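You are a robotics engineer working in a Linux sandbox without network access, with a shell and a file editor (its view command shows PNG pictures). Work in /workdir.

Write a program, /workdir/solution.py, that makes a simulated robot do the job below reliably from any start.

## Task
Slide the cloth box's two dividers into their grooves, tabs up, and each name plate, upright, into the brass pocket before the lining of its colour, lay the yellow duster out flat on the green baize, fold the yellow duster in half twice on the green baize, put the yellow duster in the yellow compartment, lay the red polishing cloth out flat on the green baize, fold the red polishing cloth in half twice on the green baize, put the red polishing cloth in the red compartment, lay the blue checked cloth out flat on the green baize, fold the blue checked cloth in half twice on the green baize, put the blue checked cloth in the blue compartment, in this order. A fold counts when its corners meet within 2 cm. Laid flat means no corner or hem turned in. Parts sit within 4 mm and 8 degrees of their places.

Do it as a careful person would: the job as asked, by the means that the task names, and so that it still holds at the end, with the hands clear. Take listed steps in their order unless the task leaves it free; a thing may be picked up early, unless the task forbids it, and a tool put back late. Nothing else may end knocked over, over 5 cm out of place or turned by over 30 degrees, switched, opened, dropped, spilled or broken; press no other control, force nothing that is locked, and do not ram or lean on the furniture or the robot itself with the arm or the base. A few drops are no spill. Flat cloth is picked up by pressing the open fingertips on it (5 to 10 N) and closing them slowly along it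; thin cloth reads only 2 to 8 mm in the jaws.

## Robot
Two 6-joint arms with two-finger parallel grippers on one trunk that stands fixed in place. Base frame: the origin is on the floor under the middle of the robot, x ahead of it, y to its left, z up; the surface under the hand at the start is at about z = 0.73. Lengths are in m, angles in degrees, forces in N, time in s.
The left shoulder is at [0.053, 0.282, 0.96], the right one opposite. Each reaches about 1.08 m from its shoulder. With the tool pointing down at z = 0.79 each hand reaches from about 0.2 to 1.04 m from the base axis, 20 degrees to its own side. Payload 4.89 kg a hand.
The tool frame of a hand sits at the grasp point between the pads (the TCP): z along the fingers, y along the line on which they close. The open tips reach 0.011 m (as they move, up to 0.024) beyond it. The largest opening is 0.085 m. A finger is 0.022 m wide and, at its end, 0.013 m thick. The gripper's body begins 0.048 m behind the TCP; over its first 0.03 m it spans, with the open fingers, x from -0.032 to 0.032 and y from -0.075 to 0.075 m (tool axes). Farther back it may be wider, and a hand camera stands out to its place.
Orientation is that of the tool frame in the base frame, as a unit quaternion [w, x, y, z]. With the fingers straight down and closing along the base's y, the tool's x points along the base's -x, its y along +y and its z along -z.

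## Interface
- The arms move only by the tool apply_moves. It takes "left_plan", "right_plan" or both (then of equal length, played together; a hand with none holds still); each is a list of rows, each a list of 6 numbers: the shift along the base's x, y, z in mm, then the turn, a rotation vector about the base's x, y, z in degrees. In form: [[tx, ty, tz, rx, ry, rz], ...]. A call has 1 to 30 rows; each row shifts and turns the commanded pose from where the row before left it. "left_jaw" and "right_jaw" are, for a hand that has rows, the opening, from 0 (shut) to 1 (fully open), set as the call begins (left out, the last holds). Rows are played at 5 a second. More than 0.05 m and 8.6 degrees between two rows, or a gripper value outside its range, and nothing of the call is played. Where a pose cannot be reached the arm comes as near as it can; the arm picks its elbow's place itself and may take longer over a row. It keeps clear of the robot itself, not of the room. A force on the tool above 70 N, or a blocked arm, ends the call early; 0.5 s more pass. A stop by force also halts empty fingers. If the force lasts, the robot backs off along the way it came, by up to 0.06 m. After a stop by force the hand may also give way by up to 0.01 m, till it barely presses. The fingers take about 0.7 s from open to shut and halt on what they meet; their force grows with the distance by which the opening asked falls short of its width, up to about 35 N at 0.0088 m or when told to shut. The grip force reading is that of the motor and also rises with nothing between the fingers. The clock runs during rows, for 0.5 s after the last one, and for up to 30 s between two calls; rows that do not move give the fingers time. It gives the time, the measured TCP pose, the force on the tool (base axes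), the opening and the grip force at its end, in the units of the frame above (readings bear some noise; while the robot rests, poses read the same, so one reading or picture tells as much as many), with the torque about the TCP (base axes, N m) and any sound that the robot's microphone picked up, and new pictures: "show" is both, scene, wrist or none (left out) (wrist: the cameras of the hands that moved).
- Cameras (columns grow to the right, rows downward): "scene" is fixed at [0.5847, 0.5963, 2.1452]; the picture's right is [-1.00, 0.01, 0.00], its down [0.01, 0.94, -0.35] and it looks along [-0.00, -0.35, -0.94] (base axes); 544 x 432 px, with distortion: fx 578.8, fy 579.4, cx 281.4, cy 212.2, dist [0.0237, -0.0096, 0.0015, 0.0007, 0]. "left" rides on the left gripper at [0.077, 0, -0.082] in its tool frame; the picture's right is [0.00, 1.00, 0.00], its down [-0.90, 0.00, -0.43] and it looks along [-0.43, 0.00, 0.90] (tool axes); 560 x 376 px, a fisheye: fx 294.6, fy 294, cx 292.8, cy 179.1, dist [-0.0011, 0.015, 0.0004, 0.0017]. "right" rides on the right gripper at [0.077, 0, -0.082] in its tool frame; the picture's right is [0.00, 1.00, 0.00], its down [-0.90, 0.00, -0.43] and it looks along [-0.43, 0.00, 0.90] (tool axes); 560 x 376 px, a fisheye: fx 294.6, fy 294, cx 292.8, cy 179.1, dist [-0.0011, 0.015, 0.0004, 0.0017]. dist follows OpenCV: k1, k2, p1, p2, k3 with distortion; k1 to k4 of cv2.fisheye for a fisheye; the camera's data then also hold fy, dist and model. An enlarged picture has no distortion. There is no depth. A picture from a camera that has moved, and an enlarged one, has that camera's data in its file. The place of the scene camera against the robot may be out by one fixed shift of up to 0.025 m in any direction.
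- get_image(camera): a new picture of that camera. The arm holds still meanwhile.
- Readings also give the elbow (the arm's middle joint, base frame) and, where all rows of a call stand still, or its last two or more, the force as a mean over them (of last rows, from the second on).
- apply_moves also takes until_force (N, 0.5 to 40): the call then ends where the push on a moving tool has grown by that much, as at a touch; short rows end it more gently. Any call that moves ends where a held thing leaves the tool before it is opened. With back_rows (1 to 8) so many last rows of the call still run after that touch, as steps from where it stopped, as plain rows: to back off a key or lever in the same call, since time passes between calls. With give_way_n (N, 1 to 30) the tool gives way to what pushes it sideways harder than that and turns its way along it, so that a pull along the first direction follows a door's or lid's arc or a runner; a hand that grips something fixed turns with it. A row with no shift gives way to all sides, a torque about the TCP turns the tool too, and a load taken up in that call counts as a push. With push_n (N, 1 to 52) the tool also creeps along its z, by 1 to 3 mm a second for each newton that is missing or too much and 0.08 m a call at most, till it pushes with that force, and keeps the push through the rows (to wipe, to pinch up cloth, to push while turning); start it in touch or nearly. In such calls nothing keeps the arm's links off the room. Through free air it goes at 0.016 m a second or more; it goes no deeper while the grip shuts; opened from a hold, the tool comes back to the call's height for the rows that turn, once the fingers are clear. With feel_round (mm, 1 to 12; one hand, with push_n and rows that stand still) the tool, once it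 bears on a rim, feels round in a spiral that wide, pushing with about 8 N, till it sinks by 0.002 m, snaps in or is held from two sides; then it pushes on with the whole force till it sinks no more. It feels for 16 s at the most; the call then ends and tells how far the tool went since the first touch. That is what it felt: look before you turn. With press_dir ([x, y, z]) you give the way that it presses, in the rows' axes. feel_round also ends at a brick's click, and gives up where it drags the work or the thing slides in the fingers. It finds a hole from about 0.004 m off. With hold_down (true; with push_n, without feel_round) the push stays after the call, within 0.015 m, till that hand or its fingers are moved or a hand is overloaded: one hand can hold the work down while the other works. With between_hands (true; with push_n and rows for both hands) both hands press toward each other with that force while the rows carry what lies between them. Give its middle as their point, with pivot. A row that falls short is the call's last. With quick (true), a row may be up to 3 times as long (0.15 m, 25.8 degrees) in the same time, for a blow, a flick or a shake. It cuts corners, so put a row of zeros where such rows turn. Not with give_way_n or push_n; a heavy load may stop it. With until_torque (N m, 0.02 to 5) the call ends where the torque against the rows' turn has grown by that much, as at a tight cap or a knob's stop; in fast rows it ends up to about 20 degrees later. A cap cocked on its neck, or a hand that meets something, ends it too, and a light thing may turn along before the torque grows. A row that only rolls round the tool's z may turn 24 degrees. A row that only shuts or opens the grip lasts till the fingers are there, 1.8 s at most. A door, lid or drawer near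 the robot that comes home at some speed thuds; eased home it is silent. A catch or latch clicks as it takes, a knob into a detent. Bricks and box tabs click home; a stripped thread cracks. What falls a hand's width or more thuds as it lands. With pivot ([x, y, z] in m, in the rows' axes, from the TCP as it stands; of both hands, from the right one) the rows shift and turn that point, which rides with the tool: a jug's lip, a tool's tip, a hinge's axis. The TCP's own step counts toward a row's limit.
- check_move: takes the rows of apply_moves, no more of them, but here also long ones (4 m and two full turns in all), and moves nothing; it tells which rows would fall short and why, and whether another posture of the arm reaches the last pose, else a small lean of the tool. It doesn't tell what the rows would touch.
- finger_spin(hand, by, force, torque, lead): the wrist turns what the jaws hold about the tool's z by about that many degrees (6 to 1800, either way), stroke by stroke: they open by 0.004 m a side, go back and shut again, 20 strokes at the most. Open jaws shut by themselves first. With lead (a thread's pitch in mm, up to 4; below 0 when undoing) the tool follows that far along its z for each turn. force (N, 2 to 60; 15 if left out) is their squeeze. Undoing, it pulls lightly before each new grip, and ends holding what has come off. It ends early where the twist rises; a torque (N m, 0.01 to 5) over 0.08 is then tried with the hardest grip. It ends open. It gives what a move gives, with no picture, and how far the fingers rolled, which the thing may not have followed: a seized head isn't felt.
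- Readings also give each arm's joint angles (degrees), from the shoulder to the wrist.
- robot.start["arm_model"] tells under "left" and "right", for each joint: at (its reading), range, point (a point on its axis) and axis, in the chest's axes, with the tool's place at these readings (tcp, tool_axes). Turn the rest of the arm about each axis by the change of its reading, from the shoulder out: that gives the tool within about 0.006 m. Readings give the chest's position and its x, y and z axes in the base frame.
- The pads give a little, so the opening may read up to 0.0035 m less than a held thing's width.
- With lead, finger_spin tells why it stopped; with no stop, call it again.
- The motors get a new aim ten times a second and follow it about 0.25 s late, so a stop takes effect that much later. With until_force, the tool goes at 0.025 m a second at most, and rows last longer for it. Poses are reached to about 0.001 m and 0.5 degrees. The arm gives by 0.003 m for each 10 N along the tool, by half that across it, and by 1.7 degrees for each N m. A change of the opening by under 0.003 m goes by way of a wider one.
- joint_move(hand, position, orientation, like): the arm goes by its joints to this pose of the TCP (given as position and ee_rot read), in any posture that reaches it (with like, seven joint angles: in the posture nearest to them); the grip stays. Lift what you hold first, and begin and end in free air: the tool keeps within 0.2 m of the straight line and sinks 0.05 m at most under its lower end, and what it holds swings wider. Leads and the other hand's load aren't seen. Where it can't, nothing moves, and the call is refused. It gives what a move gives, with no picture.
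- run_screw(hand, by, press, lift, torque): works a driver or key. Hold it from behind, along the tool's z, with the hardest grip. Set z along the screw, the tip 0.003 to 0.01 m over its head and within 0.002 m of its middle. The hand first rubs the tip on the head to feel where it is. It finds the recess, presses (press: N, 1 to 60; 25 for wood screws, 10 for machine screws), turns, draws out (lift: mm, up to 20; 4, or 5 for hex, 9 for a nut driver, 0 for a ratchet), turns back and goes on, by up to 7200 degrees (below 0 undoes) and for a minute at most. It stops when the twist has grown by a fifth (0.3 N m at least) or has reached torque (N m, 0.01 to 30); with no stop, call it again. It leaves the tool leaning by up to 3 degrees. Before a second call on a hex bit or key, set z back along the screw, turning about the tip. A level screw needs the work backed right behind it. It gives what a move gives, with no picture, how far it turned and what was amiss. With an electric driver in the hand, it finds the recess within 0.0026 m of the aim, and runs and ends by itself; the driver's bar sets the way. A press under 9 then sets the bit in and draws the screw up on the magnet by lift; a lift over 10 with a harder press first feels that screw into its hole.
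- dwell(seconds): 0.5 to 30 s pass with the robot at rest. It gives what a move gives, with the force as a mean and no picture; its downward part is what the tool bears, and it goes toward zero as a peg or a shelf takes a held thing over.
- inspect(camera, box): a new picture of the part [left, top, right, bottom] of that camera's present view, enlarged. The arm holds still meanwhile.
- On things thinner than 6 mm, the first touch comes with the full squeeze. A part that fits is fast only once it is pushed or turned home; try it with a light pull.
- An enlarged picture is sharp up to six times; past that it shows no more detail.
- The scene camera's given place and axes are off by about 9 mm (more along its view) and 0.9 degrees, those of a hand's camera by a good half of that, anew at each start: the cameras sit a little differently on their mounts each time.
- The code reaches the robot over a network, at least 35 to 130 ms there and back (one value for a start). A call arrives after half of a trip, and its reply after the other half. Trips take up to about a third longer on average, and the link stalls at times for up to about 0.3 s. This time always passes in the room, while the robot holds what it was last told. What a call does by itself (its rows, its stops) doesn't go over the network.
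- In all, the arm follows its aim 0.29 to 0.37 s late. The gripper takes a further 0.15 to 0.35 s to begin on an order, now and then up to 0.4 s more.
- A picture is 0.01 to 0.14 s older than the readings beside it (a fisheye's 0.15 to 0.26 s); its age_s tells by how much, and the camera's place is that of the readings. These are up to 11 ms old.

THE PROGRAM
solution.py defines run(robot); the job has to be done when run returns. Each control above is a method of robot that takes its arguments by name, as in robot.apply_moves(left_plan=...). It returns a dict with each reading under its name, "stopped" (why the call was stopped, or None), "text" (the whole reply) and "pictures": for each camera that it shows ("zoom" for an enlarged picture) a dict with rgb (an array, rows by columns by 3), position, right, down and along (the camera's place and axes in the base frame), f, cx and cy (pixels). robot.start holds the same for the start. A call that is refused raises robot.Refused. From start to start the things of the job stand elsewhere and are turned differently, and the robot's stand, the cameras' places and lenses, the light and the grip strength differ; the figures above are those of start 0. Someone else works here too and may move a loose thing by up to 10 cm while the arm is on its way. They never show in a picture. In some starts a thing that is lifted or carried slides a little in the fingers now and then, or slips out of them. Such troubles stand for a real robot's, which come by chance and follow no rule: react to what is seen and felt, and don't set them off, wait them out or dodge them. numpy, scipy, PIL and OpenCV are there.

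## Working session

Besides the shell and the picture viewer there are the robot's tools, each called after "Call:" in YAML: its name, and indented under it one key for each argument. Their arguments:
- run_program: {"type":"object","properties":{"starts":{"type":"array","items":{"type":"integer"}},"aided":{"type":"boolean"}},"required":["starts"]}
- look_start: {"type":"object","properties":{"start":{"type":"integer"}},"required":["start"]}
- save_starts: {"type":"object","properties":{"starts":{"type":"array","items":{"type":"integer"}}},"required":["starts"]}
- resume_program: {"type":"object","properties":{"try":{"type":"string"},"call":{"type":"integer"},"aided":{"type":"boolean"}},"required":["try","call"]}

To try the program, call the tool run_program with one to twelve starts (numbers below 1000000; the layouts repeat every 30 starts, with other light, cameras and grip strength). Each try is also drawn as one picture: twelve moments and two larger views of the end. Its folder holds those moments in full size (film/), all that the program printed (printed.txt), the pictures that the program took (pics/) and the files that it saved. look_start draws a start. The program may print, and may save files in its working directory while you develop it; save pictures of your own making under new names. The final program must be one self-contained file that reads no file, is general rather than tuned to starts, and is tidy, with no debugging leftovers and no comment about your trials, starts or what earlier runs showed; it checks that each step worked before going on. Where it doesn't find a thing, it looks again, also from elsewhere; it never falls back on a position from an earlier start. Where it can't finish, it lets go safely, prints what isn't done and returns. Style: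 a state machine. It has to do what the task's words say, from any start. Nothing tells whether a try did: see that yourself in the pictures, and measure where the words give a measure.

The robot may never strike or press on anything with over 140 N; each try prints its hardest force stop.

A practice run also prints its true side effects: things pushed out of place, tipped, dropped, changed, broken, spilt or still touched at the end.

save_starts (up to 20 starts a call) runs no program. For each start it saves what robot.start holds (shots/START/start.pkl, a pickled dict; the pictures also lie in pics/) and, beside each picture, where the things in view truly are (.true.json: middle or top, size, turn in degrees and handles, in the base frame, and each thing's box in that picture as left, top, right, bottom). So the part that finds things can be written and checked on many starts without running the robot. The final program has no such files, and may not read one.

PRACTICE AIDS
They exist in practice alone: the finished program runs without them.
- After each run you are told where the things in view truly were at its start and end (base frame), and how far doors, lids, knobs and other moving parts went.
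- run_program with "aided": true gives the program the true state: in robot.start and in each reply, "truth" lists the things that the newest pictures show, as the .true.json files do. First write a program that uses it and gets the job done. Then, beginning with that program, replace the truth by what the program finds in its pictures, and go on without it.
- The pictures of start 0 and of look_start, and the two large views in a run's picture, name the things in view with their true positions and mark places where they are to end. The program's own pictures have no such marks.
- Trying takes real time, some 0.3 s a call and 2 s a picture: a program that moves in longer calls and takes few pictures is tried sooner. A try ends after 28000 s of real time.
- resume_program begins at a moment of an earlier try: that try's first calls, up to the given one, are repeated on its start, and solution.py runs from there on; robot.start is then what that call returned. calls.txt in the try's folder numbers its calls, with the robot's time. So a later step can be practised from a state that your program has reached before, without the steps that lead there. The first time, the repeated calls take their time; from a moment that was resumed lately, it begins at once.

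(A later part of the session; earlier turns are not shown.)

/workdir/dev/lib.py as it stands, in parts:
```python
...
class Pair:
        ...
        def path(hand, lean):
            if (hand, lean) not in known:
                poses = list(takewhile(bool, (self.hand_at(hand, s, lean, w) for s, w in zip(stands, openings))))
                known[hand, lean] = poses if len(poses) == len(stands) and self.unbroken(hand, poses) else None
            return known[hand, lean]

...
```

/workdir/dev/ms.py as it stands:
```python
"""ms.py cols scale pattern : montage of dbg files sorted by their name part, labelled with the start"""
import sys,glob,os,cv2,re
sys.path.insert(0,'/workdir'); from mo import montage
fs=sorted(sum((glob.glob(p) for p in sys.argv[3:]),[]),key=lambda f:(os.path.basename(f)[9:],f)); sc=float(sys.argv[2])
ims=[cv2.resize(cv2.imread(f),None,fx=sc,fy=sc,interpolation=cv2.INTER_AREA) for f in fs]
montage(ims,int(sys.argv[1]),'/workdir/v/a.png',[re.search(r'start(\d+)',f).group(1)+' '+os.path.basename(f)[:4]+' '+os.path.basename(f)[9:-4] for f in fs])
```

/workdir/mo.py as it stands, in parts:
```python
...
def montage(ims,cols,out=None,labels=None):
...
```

Call:
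run_program:
  starts: [0,1,2,3,4,5,6,7,8,9,19,26]
  aided: true

```text
start 0: the program ran to its end; ended at 410 s after 299 calls; force stops 0; side effects: none; picture: runs/022_start0/film.png
truly, at the start (base frame, m): cloth box middle [0.885, -0.061, 0.755], turned -91.0 degrees; divider middle [0.816, -0.378, 0.768], turned -88.0 degrees; divider middle [0.818, -0.422, 0.768], turned -88.0 degrees; red name plate middle [0.58, -0.386, 0.766], turned -109.0 degrees; yellow name plate middle [0.625, -0.402, 0.766], turned -109.0 degrees; blue name plate middle [0.535, -0.37, 0.766], turned -109.0 degrees; yellow duster middle [0.57, 0.346, 0.747]; green baize top [0.618, 0.04, 0.73], turned -90.0 degrees; yellow compartment top [0.892, -0.061, 0.736], turned -91.0 degrees; red polishing cloth middle [0.835, 0.399, 0.746]; red compartment top [0.897, 0.115, 0.736], turned -91.0 degrees; blue checked cloth middle [0.592, -0.246, 0.744]; blue compartment top [0.888, -0.237, 0.736], turned -91.0 degrees; plate block middle [0.58, -0.386, 0.74], turned -109.0 degrees; slotted block middle [0.817, -0.4, 0.74], turned -88.0 degrees
truly, at the end (base frame, m): cloth box middle [0.885, -0.061, 0.755], turned -91.0 degrees; divider middle [0.816, -0.378, 0.768], turned -88.0 degrees; divider middle [0.818, -0.422, 0.768], turned -88.0 degrees; red name plate middle [0.58, -0.386, 0.766], turned -109.0 degrees; yellow name plate middle [0.625, -0.402, 0.766], turned -109.0 degrees; blue name plate middle [0.535, -0.37, 0.766], turned -109.0 degrees; yellow duster middle [0.686, 0.116, 0.736]; green baize top [0.618, 0.04, 0.73], turned -90.0 degrees; yellow compartment top [0.892, -0.061, 0.736], turned -91.0 degrees; red polishing cloth middle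 [0.835, 0.399, 0.746]; red compartment top [0.897, 0.115, 0.736], turned -91.0 degrees; blue checked cloth middle [0.592, -0.246, 0.744]; blue compartment top [0.888, -0.237, 0.736], turned -91.0 degrees; plate block middle [0.58, -0.386, 0.74], turned -109.0 degrees

start 1: the program ran to its end; ended at 470 s after 337 calls; force stops 0; side effects: none; picture: runs/022_start1/film.png
truly, at the start (base frame, m): cloth box middle [0.886, -0.194, 0.755], turned -89.0 degrees; divider middle [0.829, -0.519, 0.768], turned -82.0 degrees; divider middle [0.836, -0.562, 0.768], turned -82.0 degrees; red name plate middle [0.58, -0.53, 0.766], turned -99.0 degrees; yellow name plate middle [0.628, -0.538, 0.766], turned -99.0 degrees; blue name plate middle [0.533, -0.523, 0.766], turned -99.0 degrees; yellow duster middle [0.6, 0.272, 0.746]; green baize top [0.618, -0.11, 0.73], turned -90.0 degrees; yellow compartment top [0.893, -0.193, 0.736], turned -89.0 degrees; red polishing cloth middle [0.848, 0.239, 0.747]; red compartment top [0.89, -0.017, 0.736], turned -89.0 degrees; blue checked cloth middle [0.639, -0.41, 0.754]; blue compartment top [0.896, -0.369, 0.736], turned -89.0 degrees; plate block middle [0.58, -0.53, 0.74], turned -99.0 degrees
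truly, at the end (base frame, m): cloth box middle [0.886, -0.194, 0.755], turned -89.0 degrees; divider middle [0.829, -0.519, 0.768], turned -82.0 degrees; divider middle [0.836, -0.562, 0.768], turned -82.0 degrees; red name plate middle [0.58, -0.53, 0.766], turned -99.0 degrees; yellow name plate middle [0.628, -0.538, 0.766], turned -99.0 degrees; blue name plate middle [0.533, -0.523, 0.766], turned -99.0 degrees; yellow duster middle [0.6, 0.272, 0.746]; green baize top [0.618, -0.11, 0.73], turned -90.0 degrees; yellow compartment top [0.893, -0.193, 0.736], turned -89.0 degrees; red polishing cloth middle [0.682, -0.193, 0.735]; red compartment top [0.89, -0.017, 0.736], turned -89.0 degrees; blue checked cloth middle [0.639, -0.41, 0.754]; blue compartment top [0.896, -0.369, 0.736], turned -89.0 degrees; plate block middle [0.58, -0.53, 0.74], turned -99.0 degrees
truly, parts that move: door lever turns from 0 (shut) to 40 (open) degrees: -0 at the start, -0 to -0 on the way, -0 at the end

start 2: the program ran to its end; ended at 461 s after 350 calls; force stops 0; side effects: none; picture: runs/022_start2/film.png
truly, at the start (base frame, m): cloth box middle [0.83, -0.139, 0.755], turned -88.0 degrees; divider middle [0.765, -0.483, 0.768], turned -87.0 degrees; divider middle [0.767, -0.527, 0.768], turned -87.0 degrees; red name plate middle [0.522, -0.473, 0.766], turned -104.0 degrees; yellow name plate middle [0.568, -0.485, 0.766], turned -104.0 degrees; blue name plate middle [0.475, -0.462, 0.766], turned -104.0 degrees; yellow duster middle [0.49, 0.344, 0.746]; green baize top [0.568, -0.06, 0.73], turned -90.0 degrees; yellow compartment top [0.837, -0.139, 0.736], turned -88.0 degrees; red polishing cloth middle [0.8, 0.322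, 0.746]; red compartment top [0.83, 0.037, 0.736], turned -88.0 degrees; blue checked cloth middle [0.563, -0.331, 0.746]; blue compartment top [0.845, -0.315, 0.736], turned -88.0 degrees; plate block middle [0.522, -0.473, 0.74], turned -104.0 degrees; slotted block middle [0.766, -0.505, 0.74], turned -87.0 degrees
truly, at the end (base frame, m): cloth box middle [0.83, -0.139, 0.755], turned -88.0 degrees; divider middle [0.765, -0.483, 0.768], turned -87.0 degrees; divider middle [0.767, -0.527, 0.768], turned -87.0 degrees; red name plate middle [0.522, -0.473, 0.766], turned -104.0 degrees; yellow name plate middle [0.568, -0.485, 0.766], turned -104.0 degrees; blue name plate middle [0.475, -0.462, 0.766], turned -104.0 degrees; yellow duster middle [0.49, 0.344, 0.746]; green baize top [0.568, -0.06, 0.73], turned -90.0 degrees; yellow compartment top [0.837, -0.139, 0.736], turned -88.0 degrees; red polishing cloth middle [0.8, 0.322, 0.746]; red compartment top [0.83, 0.037, 0.736], turned -88.0 degrees; blue checked cloth middle [0.63, -0.125, 0.735]; blue compartment top [0.845, -0.315, 0.736], turned -88.0 degrees; plate block middle [0.522, -0.473, 0.74], turned -104.0 degrees

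start 3: the program ran to its end; ended at 487 s after 348 calls; force stops 0; side effects: none; picture: runs/022_start3/film.png
truly, at the start (base frame, m): cloth box middle [0.737, 0.276, 0.755], turned -90.0 degrees; divider middle [0.615, -0.05, 0.768], turned -96.0 degrees; divider middle [0.611, -0.094, 0.768], turned -96.0 degrees; red name plate middle [0.41, -0.113, 0.766], turned -92.0 degrees; yellow name plate middle [0.458, -0.114, 0.766], turned -92.0 degrees; blue name plate middle [0.362, -0.111, 0.766], turned -92.0 degrees; yellow duster middle [0.438, 0.699, 0.744]; green baize top [0.467, 0.34, 0.73], turned -90.0 degrees; yellow compartment top [0.744, 0.276, 0.736], turned -90.0 degrees; red polishing cloth middle [0.695, 0.666, 0.749]; red compartment top [0.745, 0.452, 0.736], turned -90.0 degrees; blue checked cloth middle [0.478, 0.039, 0.749]; blue compartment top [0.744, 0.1, 0.736], turned -90.0 degrees; slotted block middle [0.613, -0.072, 0.74], turned -96.0 degrees; plate block middle [0.41, -0.113, 0.74], turned -92.0 degrees
truly, at the end (base frame, m): cloth box middle [0.737, 0.276, 0.755], turned -90.0 degrees; divider middle [0.615, -0.05, 0.768], turned -96.0 degrees; divider middle [0.611, -0.094, 0.768], turned -96.0 degrees; red name plate middle [0.41, -0.113, 0.766], turned -92.0 degrees; yellow name plate middle [0.458, -0.114, 0.766], turned -92.0 degrees; blue name plate middle [0.362, -0.111, 0.766], turned -92.0 degrees; yellow duster middle [0.552, 0.419, 0.736]; green baize top [0.467, 0.34, 0.73], turned -90.0 degrees; yellow compartment top [0.744, 0.276, 0.736], turned -90.0 degrees; red polishing cloth middle [0.695, 0.666, 0.749]; red compartment top [0.745, 0.452, 0.736], turned -90.0 degrees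; blue checked cloth middle [0.478, 0.039, 0.749]; blue compartment top [0.744, 0.1, 0.736], turned -90.0 degrees; slotted block middle [0.613, -0.072, 0.74], turned -96.0 degrees

start 4: the program ran to its end; ended at 619 s after 434 calls; force stops 0; side effects: none; picture: runs/022_start4/film.png
truly, at the start (base frame, m): cloth box middle [0.788, 0.026, 0.755], turned -91.0 degrees; divider middle [0.673, -0.308, 0.768], turned -101.0 degrees; divider middle [0.664, -0.351, 0.768], turned -101.0 degrees; red name plate middle [0.452, -0.309, 0.766], turned -79.0 degrees; yellow name plate middle [0.499, -0.3, 0.766], turned -79.0 degrees; blue name plate middle [0.405, -0.318, 0.766], turned -79.0 degrees; yellow duster middle [0.457, 0.5, 0.747]; green baize top [0.517, 0.09, 0.73], turned -90.0 degrees; yellow compartment top [0.794, 0.026, 0.736], turned -91.0 degrees; red polishing cloth middle [0.738, 0.412, 0.746]; red compartment top [0.796, 0.202, 0.736], turned -91.0 degrees; blue checked cloth middle [0.511, -0.19, 0.748]; blue compartment top [0.792, -0.15, 0.736], turned -91.0 degrees; slotted block middle [0.668, -0.33, 0.74], turned -101.0 degrees; plate block middle [0.452, -0.309, 0.74], turned -79.0 degrees
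truly, at the end (base frame, m): cloth box middle [0.788, 0.026, 0.755], turned -91.0 degrees; divider middle [0.673, -0.308, 0.768], turned -101.0 degrees; divider middle [0.664, -0.351, 0.768], turned -101.0 degrees; red name plate middle [0.452, -0.309, 0.766], turned -79.0 degrees; yellow name plate middle [0.499, -0.3, 0.766], turned -79.0 degrees; blue name plate middle [0.405, -0.318, 0.766], turned -79.0 degrees; yellow duster middle [0.457, 0.5, 0.747]; green baize top [0.517, 0.09, 0.73], turned -90.0 degrees; yellow compartment top [0.794, 0.026, 0.736], turned -91.0 degrees; red polishing cloth middle [0.582, 0.161, 0.735]; red compartment top [0.796, 0.202, 0.736], turned -91.0 degrees; blue checked cloth middle [0.511, -0.19, 0.748]; blue compartment top [0.792, -0.15, 0.736], turned -91.0 degrees; plate block middle [0.452, -0.309, 0.74], turned -79.0 degrees
truly, parts that move: door lever turns from 0 (shut) to 40 (open) degrees: -0 at the start, -0 to -0 on the way, -0 at the end

start 5: the program ran to its end; ended at 581 s after 421 calls; force stops 0; side effects: none; picture: runs/022_start5/film.png
truly, at the start (base frame, m): cloth box middle [0.784, -0.007, 0.755], turned -91.0 degrees; divider middle [0.705, -0.34, 0.768], turned -92.0 degrees; divider middle [0.703, -0.384, 0.768], turned -92.0 degrees; red name plate middle [0.499, -0.309, 0.766], turned -89.0 degrees; yellow name plate middle [0.547, -0.308, 0.766], turned -89.0 degrees; blue name plate middle [0.451, -0.31, 0.766], turned -89.0 degrees; yellow duster middle [0.498, 0.48, 0.745]; green baize top [0.518, 0.09, 0.73], turned -90.0 degrees; yellow compartment top [0.791, -0.007, 0.736], turned -91.0 degrees; red polishing cloth middle [0.77, 0.473, 0.746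]; red compartment top [0.795, 0.169, 0.736], turned -91.0 degrees; blue checked cloth middle [0.514, -0.196, 0.75]; blue compartment top [0.786, -0.183, 0.736], turned -91.0 degrees; plate block middle [0.499, -0.309, 0.74], turned -89.0 degrees; slotted block middle [0.704, -0.362, 0.74], turned -92.0 degrees; door lever middle [0.922, 0.811, 1.021], turned to -0.0 degrees (shut 0.0, open 40.0)
truly, at the end (base frame, m): cloth box middle [0.784, -0.007, 0.755], turned -91.0 degrees; divider middle [0.705, -0.34, 0.768], turned -92.0 degrees; divider middle [0.703, -0.384, 0.768], turned -92.0 degrees; red name plate middle [0.499, -0.309, 0.766], turned -89.0 degrees; yellow name plate middle [0.547, -0.308, 0.766], turned -89.0 degrees; blue name plate middle [0.451, -0.31, 0.766], turned -89.0 degrees; yellow duster middle [0.498, 0.48, 0.745]; green baize top [0.518, 0.09, 0.73], turned -90.0 degrees; yellow compartment top [0.791, -0.007, 0.736], turned -91.0 degrees; red polishing cloth middle [0.77, 0.473, 0.746]; red compartment top [0.795, 0.169, 0.736], turned -91.0 degrees; blue checked cloth middle [0.515, 0.084, 0.732]; blue compartment top [0.786, -0.183, 0.736], turned -91.0 degrees; plate block middle [0.499, -0.309, 0.74], turned -89.0 degrees; slotted block middle [0.704, -0.362, 0.74], turned -92.0 degrees
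truly, parts that move: door lever turns from 0 (shut) to 40 (open) degrees: -0 at the start, -0 to -0 on the way, -0 at the end

start 6: the program ran to its end; ended at 488 s after 327 calls; force stops 0; side effects: none; picture: runs/022_start6/film.png
truly, at the start (base frame, m): cloth box middle [0.785, -0.162, 0.755], turned -90.0 degrees; divider middle [0.698, -0.485, 0.768], turned -84.0 degrees; divider middle [0.703, -0.529, 0.768], turned -84.0 degrees; red name plate middle [0.508, -0.443, 0.766], turned -92.0 degrees; yellow name plate middle [0.556, -0.444, 0.766], turned -92.0 degrees; blue name plate middle [0.462, -0.441, 0.766], turned -92.0 degrees; yellow duster middle [0.527, 0.243, 0.747]; green baize top [0.518, -0.06, 0.73], turned -90.0 degrees; yellow compartment top [0.792, -0.162, 0.736], turned -90.0 degrees; red polishing cloth middle [0.765, 0.269, 0.747]; red compartment top [0.794, 0.014, 0.736], turned -90.0 degrees; blue checked cloth middle [0.52, -0.344, 0.753]; blue compartment top [0.791, -0.338, 0.736], turned -90.0 degrees; plate block middle [0.508, -0.443, 0.74], turned -92.0 degrees; slotted block middle [0.701, -0.507, 0.74], turned -84.0 degrees
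truly, at the end (base frame, m): cloth box middle [0.785, -0.162, 0.755], turned -90.0 degrees; divider middle [0.698, -0.485, 0.768], turned -84.0 degrees; divider middle [0.703, -0.529, 0.768], turned -84.0 degrees; red name plate middle [0.508, -0.443, 0.766], turned -92.0 degrees; yellow name plate middle [0.556, -0.444, 0.766], turned -92.0 degrees; blue name plate middle [0.462, -0.441, 0.766], turned -92.0 degrees; yellow duster middle [0.519, -0.062, 0.732]; green baize top [0.518, -0.06, 0.73], turned -90.0 degrees; yellow compartment top [0.792, -0.162, 0.736], turned -90.0 degrees; red polishing cloth middle [0.765, 0.269, 0.747]; red compartment top [0.794, 0.014, 0.736], turned -90.0 degrees; blue checked cloth middle [0.52, -0.344, 0.753]; blue compartment top [0.791, -0.338, 0.736], turned -90.0 degrees; plate block middle [0.508, -0.443, 0.74], turned -92.0 degrees; slotted block middle [0.701, -0.507, 0.74], turned -84.0 degrees

start 7: the program ran to its end; ended at 801 s after 508 calls; force stops 0; side effects: none; picture: runs/022_start7/film.png
truly, at the start (base frame, m): cloth box middle [0.906, -0.059, 0.755], turned 91.0 degrees; divider middle [0.808, -0.385, 0.768], turned -91.0 degrees; divider middle [0.808, -0.429, 0.768], turned -91.0 degrees; red name plate middle [0.608, -0.37, 0.766], turned -94.0 degrees; yellow name plate middle [0.656, -0.374, 0.766], turned -94.0 degrees; blue name plate middle [0.56, -0.367, 0.766], turned -94.0 degrees; yellow duster middle [0.623, 0.388, 0.745]; green baize top [0.667, 0.04, 0.73], turned -90.0 degrees; yellow compartment top [0.899, -0.059, 0.736], turned 91.0 degrees; red polishing cloth middle [0.91, 0.385, 0.747]; red compartment top [0.904, -0.235, 0.736], turned 91.0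 degrees; blue checked cloth middle [0.654, -0.219, 0.747]; blue compartment top [0.895, 0.117, 0.736], turned 91.0 degrees; plate block middle [0.608, -0.37, 0.74], turned -94.0 degrees; slotted block middle [0.808, -0.407, 0.74], turned -91.0 degrees
truly, at the end (base frame, m): cloth box middle [0.92, -0.077, 0.755], turned 90.0 degrees; divider middle [0.808, -0.385, 0.768], turned -91.0 degrees; divider middle [0.808, -0.429, 0.768], turned -91.0 degrees; red name plate middle [0.608, -0.37, 0.766], turned -94.0 degrees; yellow name plate middle [0.656, -0.374, 0.766], turned -94.0 degrees; blue name plate middle [0.56, -0.367, 0.766], turned -94.0 degrees; yellow duster middle [0.623, 0.388, 0.745]; green baize top [0.667, 0.04, 0.73], turned -90.0 degrees; yellow compartment top [0.914, -0.078, 0.736], turned 90.0 degrees; red polishing cloth middle [0.661, 0.039, 0.733]; red compartment top [0.914, -0.254, 0.736], turned 90.0 degrees; blue checked cloth middle [0.652, -0.218, 0.746]; blue compartment top [0.913, 0.098, 0.736], turned 90.0 degrees; plate block middle [0.608, -0.37, 0.74], turned -94.0 degrees; slotted block middle [0.808, -0.407, 0.74], turned -91.0 degrees
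truly, parts that move: door lever turns from 0 (shut) to 40 (open) degrees: -0 at the start, -0 to -0 on the way, -0 at the end

start 8: the program ran to its end; ended at 585 s after 453 calls; force stops 0; side effects: none; picture: runs/022_start8/film.png
truly, at the start (base frame, m): cloth box middle [0.783, 0.0, 0.755], turned -90.0 degrees; divider middle [0.656, -0.317, 0.768], turned -92.0 degrees; divider middle [0.654, -0.361, 0.768], turned -92.0 degrees; red name plate middle [0.458, -0.347, 0.766], turned -102.0 degrees; yellow name plate middle [0.505, -0.357, 0.766], turned -102.0 degrees; blue name plate middle [0.411, -0.337, 0.766], turned -102.0 degrees; yellow duster middle [0.481, 0.491, 0.748]; green baize top [0.518, 0.09, 0.73], turned -90.0 degrees; yellow compartment top [0.79, 0.0, 0.736], turned -90.0 degrees; red polishing cloth middle [0.741, 0.401, 0.746]; red compartment top [0.79, 0.176, 0.736], turned -90.0 degrees; blue checked cloth middle [0.541, -0.172, 0.748]; blue compartment top [0.79, -0.176, 0.736], turned -90.0 degrees; plate block middle [0.458, -0.347, 0.74], turned -102.0 degrees; slotted block middle [0.655, -0.339, 0.74], turned -92.0 degrees
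truly, at the end (base frame, m): cloth box middle [0.783, 0.0, 0.755], turned -90.0 degrees; divider middle [0.656, -0.317, 0.768], turned -92.0 degrees; divider middle [0.654, -0.361, 0.768], turned -92.0 degrees; red name plate middle [0.458, -0.347, 0.766], turned -102.0 degrees; yellow name plate middle [0.505, -0.357, 0.766], turned -102.0 degrees; blue name plate middle [0.411, -0.337, 0.766], turned -102.0 degrees; yellow duster middle [0.481, 0.491, 0.748]; green baize top [0.518, 0.09, 0.73], turned -90.0 degrees; yellow compartment top [0.79, 0.0, 0.736], turned -90.0 degrees; red polishing cloth middle [0.741, 0.401, 0.746]; red compartment top [0.79, 0.176, 0.736], turned -90.0 degrees; blue checked cloth middle [0.581, 0.167, 0.735]; blue compartment top [0.79, -0.176, 0.736], turned -90.0 degrees; plate block middle [0.458, -0.347, 0.74], turned -102.0 degrees

start 9: the program ran to its end; ended at 487 s after 346 calls; force stops 0; side effects: none; picture: runs/022_start9/film.png
truly, at the start (base frame, m): cloth box middle [0.844, -0.056, 0.755], turned -90.0 degrees; divider middle [0.742, -0.369, 0.768], turned -92.0 degrees; divider middle [0.74, -0.412, 0.768], turned -92.0 degrees; red name plate middle [0.495, -0.38, 0.766], turned -99.0 degrees; yellow name plate middle [0.542, -0.387, 0.766], turned -99.0 degrees; blue name plate middle [0.447, -0.372, 0.766], turned -99.0 degrees; yellow duster middle [0.547, 0.398, 0.745]; green baize top [0.567, 0.04, 0.73], turned -90.0 degrees; yellow compartment top [0.851, -0.056, 0.736], turned -90.0 degrees; red polishing cloth middle [0.809, 0.426, 0.747]; red compartment top [0.85, 0.12, 0.736], turned -90.0 degrees; blue checked cloth middle [0.559, -0.237, 0.747]; blue compartment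 top [0.851, -0.232, 0.736], turned -90.0 degrees; plate block middle [0.495, -0.38, 0.74], turned -99.0 degrees; slotted block middle [0.741, -0.39, 0.74], turned -92.0 degrees
truly, at the end (base frame, m): cloth box middle [0.844, -0.056, 0.755], turned -90.0 degrees; divider middle [0.742, -0.369, 0.768], turned -92.0 degrees; divider middle [0.74, -0.412, 0.768], turned -92.0 degrees; red name plate middle [0.495, -0.38, 0.766], turned -99.0 degrees; yellow name plate middle [0.542, -0.387, 0.766], turned -99.0 degrees; blue name plate middle [0.447, -0.372, 0.766], turned -99.0 degrees; yellow duster middle [0.641, 0.115, 0.736]; green baize top [0.567, 0.04, 0.73], turned -90.0 degrees; yellow compartment top [0.851, -0.056, 0.736], turned -90.0 degrees; red polishing cloth middle [0.809, 0.426, 0.747]; red compartment top [0.85, 0.12, 0.736], turned -90.0 degrees; blue checked cloth middle [0.559, -0.237, 0.747]; blue compartment top [0.851, -0.232, 0.736], turned -90.0 degrees; plate block middle [0.495, -0.38, 0.74], turned -99.0 degrees

start 19: the program ran to its end; ended at 491 s after 362 calls; force stops 0; side effects: none; picture: runs/022_start19/film.png
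truly, at the start (base frame, m): cloth box middle [0.93, -0.136, 0.755], turned -89.0 degrees; divider middle [0.881, -0.455, 0.768], turned -97.0 degrees; divider middle [0.875, -0.498, 0.768], turned -97.0 degrees; red name plate middle [0.632, -0.492, 0.766], turned -68.0 degrees; yellow name plate middle [0.677, -0.474, 0.766], turned -68.0 degrees; blue name plate middle [0.588, -0.51, 0.766], turned -68.0 degrees; yellow duster middle [0.639, 0.279, 0.748]; green baize top [0.668, -0.06, 0.73], turned -90.0 degrees; yellow compartment top [0.937, -0.136, 0.736], turned -89.0 degrees; red polishing cloth middle [0.909, 0.285, 0.746]; red compartment top [0.934, 0.04, 0.736], turned -89.0 degrees; blue checked cloth middle [0.696, -0.344, 0.745]; blue compartment top [0.941, -0.312, 0.736], turned -89.0 degrees; plate block middle [0.632, -0.492, 0.74], turned -68.0 degrees; slotted block middle [0.878, -0.476, 0.74], turned -97.0 degrees
truly, at the end (base frame, m): cloth box middle [0.93, -0.136, 0.755], turned -89.0 degrees; divider middle [0.881, -0.455, 0.768], turned -97.0 degrees; divider middle [0.875, -0.498, 0.768], turned -97.0 degrees; red name plate middle [0.632, -0.492, 0.766], turned -68.0 degrees; yellow name plate middle [0.677, -0.474, 0.766], turned -68.0 degrees; blue name plate middle [0.588, -0.51, 0.766], turned -68.0 degrees; yellow duster middle [0.639, 0.279, 0.748]; green baize top [0.668, -0.06, 0.73], turned -90.0 degrees; yellow compartment top [0.937, -0.136, 0.736], turned -89.0 degrees; red polishing cloth middle [0.719, -0.137, 0.736]; red compartment top [0.934, 0.04, 0.736], turned -89.0 degrees; blue checked cloth middle [0.696, -0.344, 0.745]; blue compartment top [0.941, -0.312, 0.736], turned -89.0 degrees; plate block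 middle [0.632, -0.492, 0.74], turned -68.0 degrees
truly, parts that move: door lever turns from 0 (shut) to 40 (open) degrees: -0 at the start, -0 to -0 on the way, -0 at the end

start 26: the program ran to its end; ended at 401 s after 294 calls; force stops 0; side effects: none; picture: runs/022_start26/film.png
truly, at the start (base frame, m): cloth box middle [0.828, -0.334, 0.755], turned -93.0 degrees; divider middle [0.751, -0.679, 0.768], turned -93.0 degrees; divider middle [0.748, -0.723, 0.768], turned -93.0 degrees; red name plate middle [0.523, -0.661, 0.766], turned -62.0 degrees; yellow name plate middle [0.566, -0.639, 0.766], turned -62.0 degrees; blue name plate middle [0.481, -0.683, 0.766], turned -62.0 degrees; yellow duster middle [0.501, 0.082, 0.745]; green baize top [0.568, -0.26, 0.73], turned -90.0 degrees; yellow compartment top [0.835, -0.334, 0.736], turned -93.0 degrees; red polishing cloth middle [0.797, 0.087, 0.744]; red compartment top [0.844, -0.159, 0.736], turned -93.0 degrees; blue checked cloth middle [0.578, -0.532, 0.748]; blue compartment top [0.826, -0.51, 0.736], turned -93.0 degrees; plate block middle [0.523, -0.661, 0.74], turned -62.0 degrees; slotted block middle [0.75, -0.701, 0.74], turned -93.0 degrees
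truly, at the end (base frame, m): cloth box middle [0.828, -0.334, 0.755], turned -93.0 degrees; divider middle [0.751, -0.679, 0.768], turned -93.0 degrees; divider middle [0.748, -0.723, 0.768], turned -93.0 degrees; red name plate middle [0.523, -0.661, 0.766], turned -62.0 degrees; yellow name plate middle [0.566, -0.639, 0.766], turned -62.0 degrees; blue name plate middle [0.481, -0.683, 0.766], turned -62.0 degrees; yellow duster middle [0.501, 0.082, 0.745]; green baize top [0.568, -0.26, 0.73], turned -90.0 degrees; yellow compartment top [0.835, -0.334, 0.736], turned -93.0 degrees; red polishing cloth middle [0.797, 0.087, 0.744]; red compartment top [0.844, -0.159, 0.736], turned -93.0 degrees; blue checked cloth middle [0.635, -0.349, 0.734]; blue compartment top [0.826, -0.51, 0.736], turned -93.0 degrees; plate block middle [0.523, -0.661, 0.74], turned -62.0 degrees
```

```bash
cd /workdir; for s in 0 1 2 3 4 5 6 7 8 9 19 26; do echo "== $s"; grep -h "RES \(released1\|strip\|packet\)\|FLAT\|FAILED\|trouble\|fold two" runs/022_start$s/log.txt | sed -e 's/\[\[.*//' -e 's/ r[0-9]*\]/]/' | cut -c1-130; done
```

```text
== 0
[c64 t103] FLAT after 3 ['leg', 'leg', 'hem']
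[c72 t118] RES released1 [122, 133, 274, 278, 301, 307] 
[c82 t130] RES strip [125, 134, 278, 281, 308, 308] 
[c84 t130] fold two right [ 0.0545 -0.9985] 90 -35 0.2441241734745483
[c106 t163] RES packet [122, 135, 135, 138, 187, 187] 
[c126 t190] RES packet3 [129, 131, 136, 139, 186, 192] 
[c205 t321] FLAT after 5 ['leg', 'span', 'span', 'hem', 'hem']
[c213 t335] RES released1 [123, 131, 275, 277, 303, 305] 
[c223 t347] RES strip [130, 135, 271, 278, 302, 306] 
[c225 t347] fold two left [0.0431 0.9991] -90 0 -0.15556972564674476
[c247 t381] RES packet [133, 134, 137, 139, 190, 193] 
[c267 t410] RES packet3 [132, 133, 137, 137, 190, 192] 
== 1
[c119 t193] FLAT after 5 ['hem', 'hem', 'hem', 'hem', 'hem']
[c127 t208] RES released1 [135, 136, 273, 278, 305, 309] 
[c137 t220] RES strip [133, 135, 271, 278, 305, 306] 
[c139 t220] fold two right [-0.0133 -0.9999] 90 -35 -0.3281371281198533
[c161 t252] RES packet [131, 134, 138, 139, 191, 192] 
[c181 t280] RES packet3 [134, 134, 136, 137, 190, 193] 
[c241 t383] FLAT after 4 ['leg', 'span', 'leg', 'hem']
[c249 t396] RES released1 [125, 129, 275, 275, 302, 304] 
[c258 t407] RES strip [133, 133, 274, 276, 306, 306] 
[c260 t407] fold two right [-0.0382 -0.9993] 90 0 -0.22487756958614114
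[c283 t442] RES packet [133, 134, 137, 138, 190, 193] 
[c303 t469] RES packet3 [134, 136, 137, 138, 192, 194] 
== 2
[c51 t84] trouble the cloth was not caught by both hands
[c112 t182] trouble the cloth was not caught by both hands
[c153 t242] FLAT after 10 ['hem', 'span', 'leg', 'span', 'leg', 'span', 'span', 'hem', 'side', 'side']
[c160 t255] RES released1 [114, 134, 263, 277, 296, 297] 
[c169 t265] RES strip [120, 129, 277, 277, 303, 304] 
[c171 t265] fold two right [ 0.083  -0.9965] 90 0 -0.27587420490767833
[c193 t296] RES packet [123, 128, 137, 138, 182, 190] 
[c215 t326] RES packet3 [130, 131, 135, 139, 187, 191] 
[c248 t381] FLAT after 2 ['leg', 'hem']
[c256 t394] RES released1 [125, 136, 265, 278, 298, 304] 
[c266 t405] RES strip [125, 141, 266, 278, 302, 304] 
[c268 t405] fold two right [ 0.0173 -0.9998] 90 -35 0.012050733444266104
[c289 t435] RES packet [128, 135, 143, 180, 185, 225] 
[c310 t461] RES packet3 [128, 138, 141, 162, 180, 219] 
== 3
[c37 t63] trouble the cloth was not caught by both hands
[c85 t134] FLAT after 4 ['span', 'hem', 'side', 'hem']
[c93 t148] RES released1 [126, 131, 268, 278, 301, 302] 
[c103 t161] RES strip [135, 139, 269, 279, 305, 308] 
[c105 t161] fold two left [-0.048   0.9988] -90 0 -1.2258569943207926
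[c127 t196] RES packet [129, 134, 139, 140, 188, 195] 
[c147 t222] RES packet3 [125, 135, 136, 139, 185, 193] 
[c247 t399] FLAT after 7 ['leg', 'span', 'heap', 'span', 'span', 'heap', 'hem']
[c255 t414] RES released1 [131, 133, 264, 275, 298, 301] 
[c264 t425] RES strip [134, 138, 262, 278, 299, 305] 
[c266 t425] fold two left [0.1128 0.9936] -90 -35 0.9610817768027826
[c289 t458] RES packet [121, 131, 144, 152, 187, 200] 
[c309 t486] RES packet3 [134, 134, 137, 152, 189, 204] 
== 4
[c161 t267] FLAT after 8 ['span', 'leg', 'hem', 'hem', 'hem', 'hem', 'hem', 'side']
[c168 t281] RES released1 [96, 122, 271, 279, 293, 297] 
[c177 t291] RES strip [110, 147, 257, 279, 297, 297] 
[c179 t291] fold two left [0.0142 0.9999] -90 -35 -0.0512467220986359
[c201 t325] RES packet [123, 132, 144, 146, 190, 196] 
[c221 t350] RES packet3 [122, 132, 144, 155, 190, 202] 
[c327 t530] FLAT after 7 ['leg', 'span', 'heap', 'span', 'leg', 'hem', 'hem']
[c334 t543] RES released1 [124, 130, 273, 276, 302, 303] 
[c344 t555] RES strip [128, 132, 269, 277, 299, 304] 
[c346 t555] fold two left [0.0179 0.9998] -90 0 -0.000554597905829457
[c368 t590] RES packet [132, 134, 134, 138, 189, 193] 
[c388 t618] RES packet3 [133, 134, 134, 139, 190, 193] 
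== 5
[c132 t208] FLAT after 6 ['span', 'hem', 'hem', 'hem', 'hem', 'hem']
[c140 t222] RES released1 [114, 127, 272, 277, 297, 302] 
[c150 t234] RES strip [124, 131, 263, 276, 294, 302] 
[c152 t234] fold two left [0.0018 1.    ] -90 -35 0.0732517686776939
[c174 t266] RES packet [125, 127, 132, 137, 182, 187] 
[c194 t292] RES packet3 [113, 123, 128, 129, 172, 177] 
[c225 t339] trouble the cloth was not caught by both hands
[c376 t578] FAILED not flat
== 6
[c52 t84] FLAT after 2 ['leg', 'hem']
[c60 t98] RES released1 [124, 129, 277, 278, 304, 306] 
[c70 t111] RES strip [129, 136, 275, 277, 306, 307] 
[c72 t111] fold two right [-0.0293 -0.9996] 90 0 0.5383019308656727
[c94 t145] RES packet [131, 132, 139, 139, 191, 192] 
[c114 t173] RES packet3 [130, 133, 139, 139, 190, 193] 
[c216 t355] trouble the cloth was not caught by both hands
[c290 t485] FAILED not flat
== 7
[c219 t382] FAILED not flat
[c457 t798] FAILED not flat
== 8
[c76 t118] FLAT after 4 ['span', 'span', 'leg', 'hem']
[c84 t132] RES released1 [124, 125, 271, 276, 300, 301] 
[c94 t143] RES strip [124, 134, 273, 276, 301, 306] 
[c96 t143] fold two left [-0.0129  0.9999] -90 -35 0.10930555732391634
[c118 t175] RES packet [126, 130, 136, 142, 184, 193] 
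[c139 t200] RES packet3 [124, 134, 136, 144, 187, 193] 
[c207 t306] FLAT after 4 ['span', 'leg', 'hem', 'hem']
[c215 t320] RES released1 [124, 125, 277, 278, 304, 305] 
[c225 t331] RES strip [132, 138, 252, 278, 295, 300] 
[c227 t331] fold two left [-0.0512  0.9987] -90 0 0.3530436266322079
[c250 t362] RES packet [120, 137, 138, 147, 191, 193] 
[c270 t386] RES packet3 [119, 134, 142, 146, 188, 194] 
[c343 t502] FLAT after 5 ['leg', 'span', 'span', 'span', 'hem']
[c351 t516] RES released1 [117, 123, 271, 272, 296, 298] 
[c361 t528] RES strip [137, 139, 262, 272, 298, 303] 
[c363 t528] fold two left [-0.0957  0.9954] -90 -35 0.5868629663429279
[c385 t560] RES packet [129, 137, 143, 147, 196, 197] 
[c405 t584] RES packet3 [132, 136, 137, 149, 192, 198] 
== 9
[c149 t257] FLAT after 9 ['span', 'leg', 'leg', 'span', 'span', 'span', 'leg', 'leg', 'hem']
[c158 t273] RES released1 [124, 132, 272, 278, 304, 304] 
[c168 t285] RES strip [134, 137, 273, 278, 307, 307] 
[c170 t285] fold two left [-0.0135  0.9999] -90 -35 0.32668541045945343
[c192 t320] RES packet [133, 138, 140, 182, 192, 224] 
[c212 t347] RES packet3 [132, 134, 138, 182, 192, 220] 
[c247 t403] FLAT after 2 ['leg', 'hem']
[c254 t415] RES released1 [115, 139, 262, 267, 290, 294] 
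[c263 t426] RES strip [109, 111, 267, 273, 290, 293] 
[c265 t426] fold two left [0.0025 1.    ] -90 0 0.17603219494558475
[c288 t459] RES packet [115, 116, 126, 128, 171, 172] 
[c308 t486] RES packet3 [118, 119, 129, 129, 175, 176] 
== 19
[c23 t38] trouble the cloth was not caught by both hands
[c99 t160] FLAT after 6 ['leg', 'span', 'leg', 'span', 'leg', 'hem']
[c107 t174] RES released1 [126, 147, 263, 275, 299, 303] 
[c117 t185] RES strip [124, 145, 262, 277, 298, 304] 
[c119 t185] fold two right [-0.0289 -0.9996] 90 0 -0.1401793311938242
[c142 t218] RES packet [127, 137, 144, 145, 193, 199] 
[c162 t242] RES packet3 [129, 135, 146, 147, 197, 198] 
[c259 t403] FLAT after 6 ['leg', 'span', 'span', 'hem', 'hem', 'hem']
[c267 t418] RES released1 [126, 136, 263, 278, 297, 303] 
[c277 t428] RES strip [122, 130, 270, 279, 302, 302] 
[c279 t428] fold two right [-0.0617 -0.9981] 90 -35 0.10545631246990261
[c302 t466] RES packet [130, 133, 138, 139, 190, 192] 
[c322 t491] RES packet3 [131, 134, 138, 138, 190, 192] 
== 26
[c73 t116] FLAT after 3 ['leg', 'side', 'hem']
[c81 t131] RES released1 [126, 133, 275, 279, 304, 307] 
[c91 t142] RES strip [127, 133, 273, 278, 303, 305] 
[c93 t142] fold two right [ 0.0713 -0.9975] 90 0 -1.7597121163951142
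[c115 t176] RES packet [125, 132, 137, 140, 188, 189] 
[c135 t203] RES packet3 [129, 131, 136, 139, 189, 190] 
[c202 t313] FLAT after 4 ['leg', 'span', 'hem', 'hem']
[c209 t326] RES released1 [124, 128, 274, 274, 301, 302] 
[c219 t338] RES strip [132, 138, 274, 274, 305, 306] 
[c221 t338] fold two right [ 0.0433 -0.9991] 90 -35 -0.43653110148823115
[c244 t374] RES packet [135, 136, 140, 146, 195, 198] 
[c264 t400] RES packet3 [128, 131, 134, 149, 192, 192] 
```

```bash
cd /workdir && python3 dev/ms.py 5 0.72 'runs/022*/dbg/*_strip.jpg' && cp v/a.png v/s.png && python3 - <<'EOF'
import glob,cv2,re,os,numpy as np,sys
sys.path.insert(0,'/workdir'); from mo import montage
ims=[];lab=[]
for f in sorted(glob.glob('runs/022*/dbg/*_held2.jpg')):
    al=sorted(glob.glob(os.path.dirname(f)+'/*')); k=al.index(f)
    ims.append(np.hstack([cv2.resize(cv2.imread(g),(212,212),interpolation=cv2.INTER_AREA) for g in (al[k:k+3]+[f,f])[:3]])); lab.append(re.search(r'start(\d+)',f).group(1)+' '+os.path.basename(f)[:4])
montage(ims,3,'v/p.png',lab)
EOF
```

```text
(no output)
```

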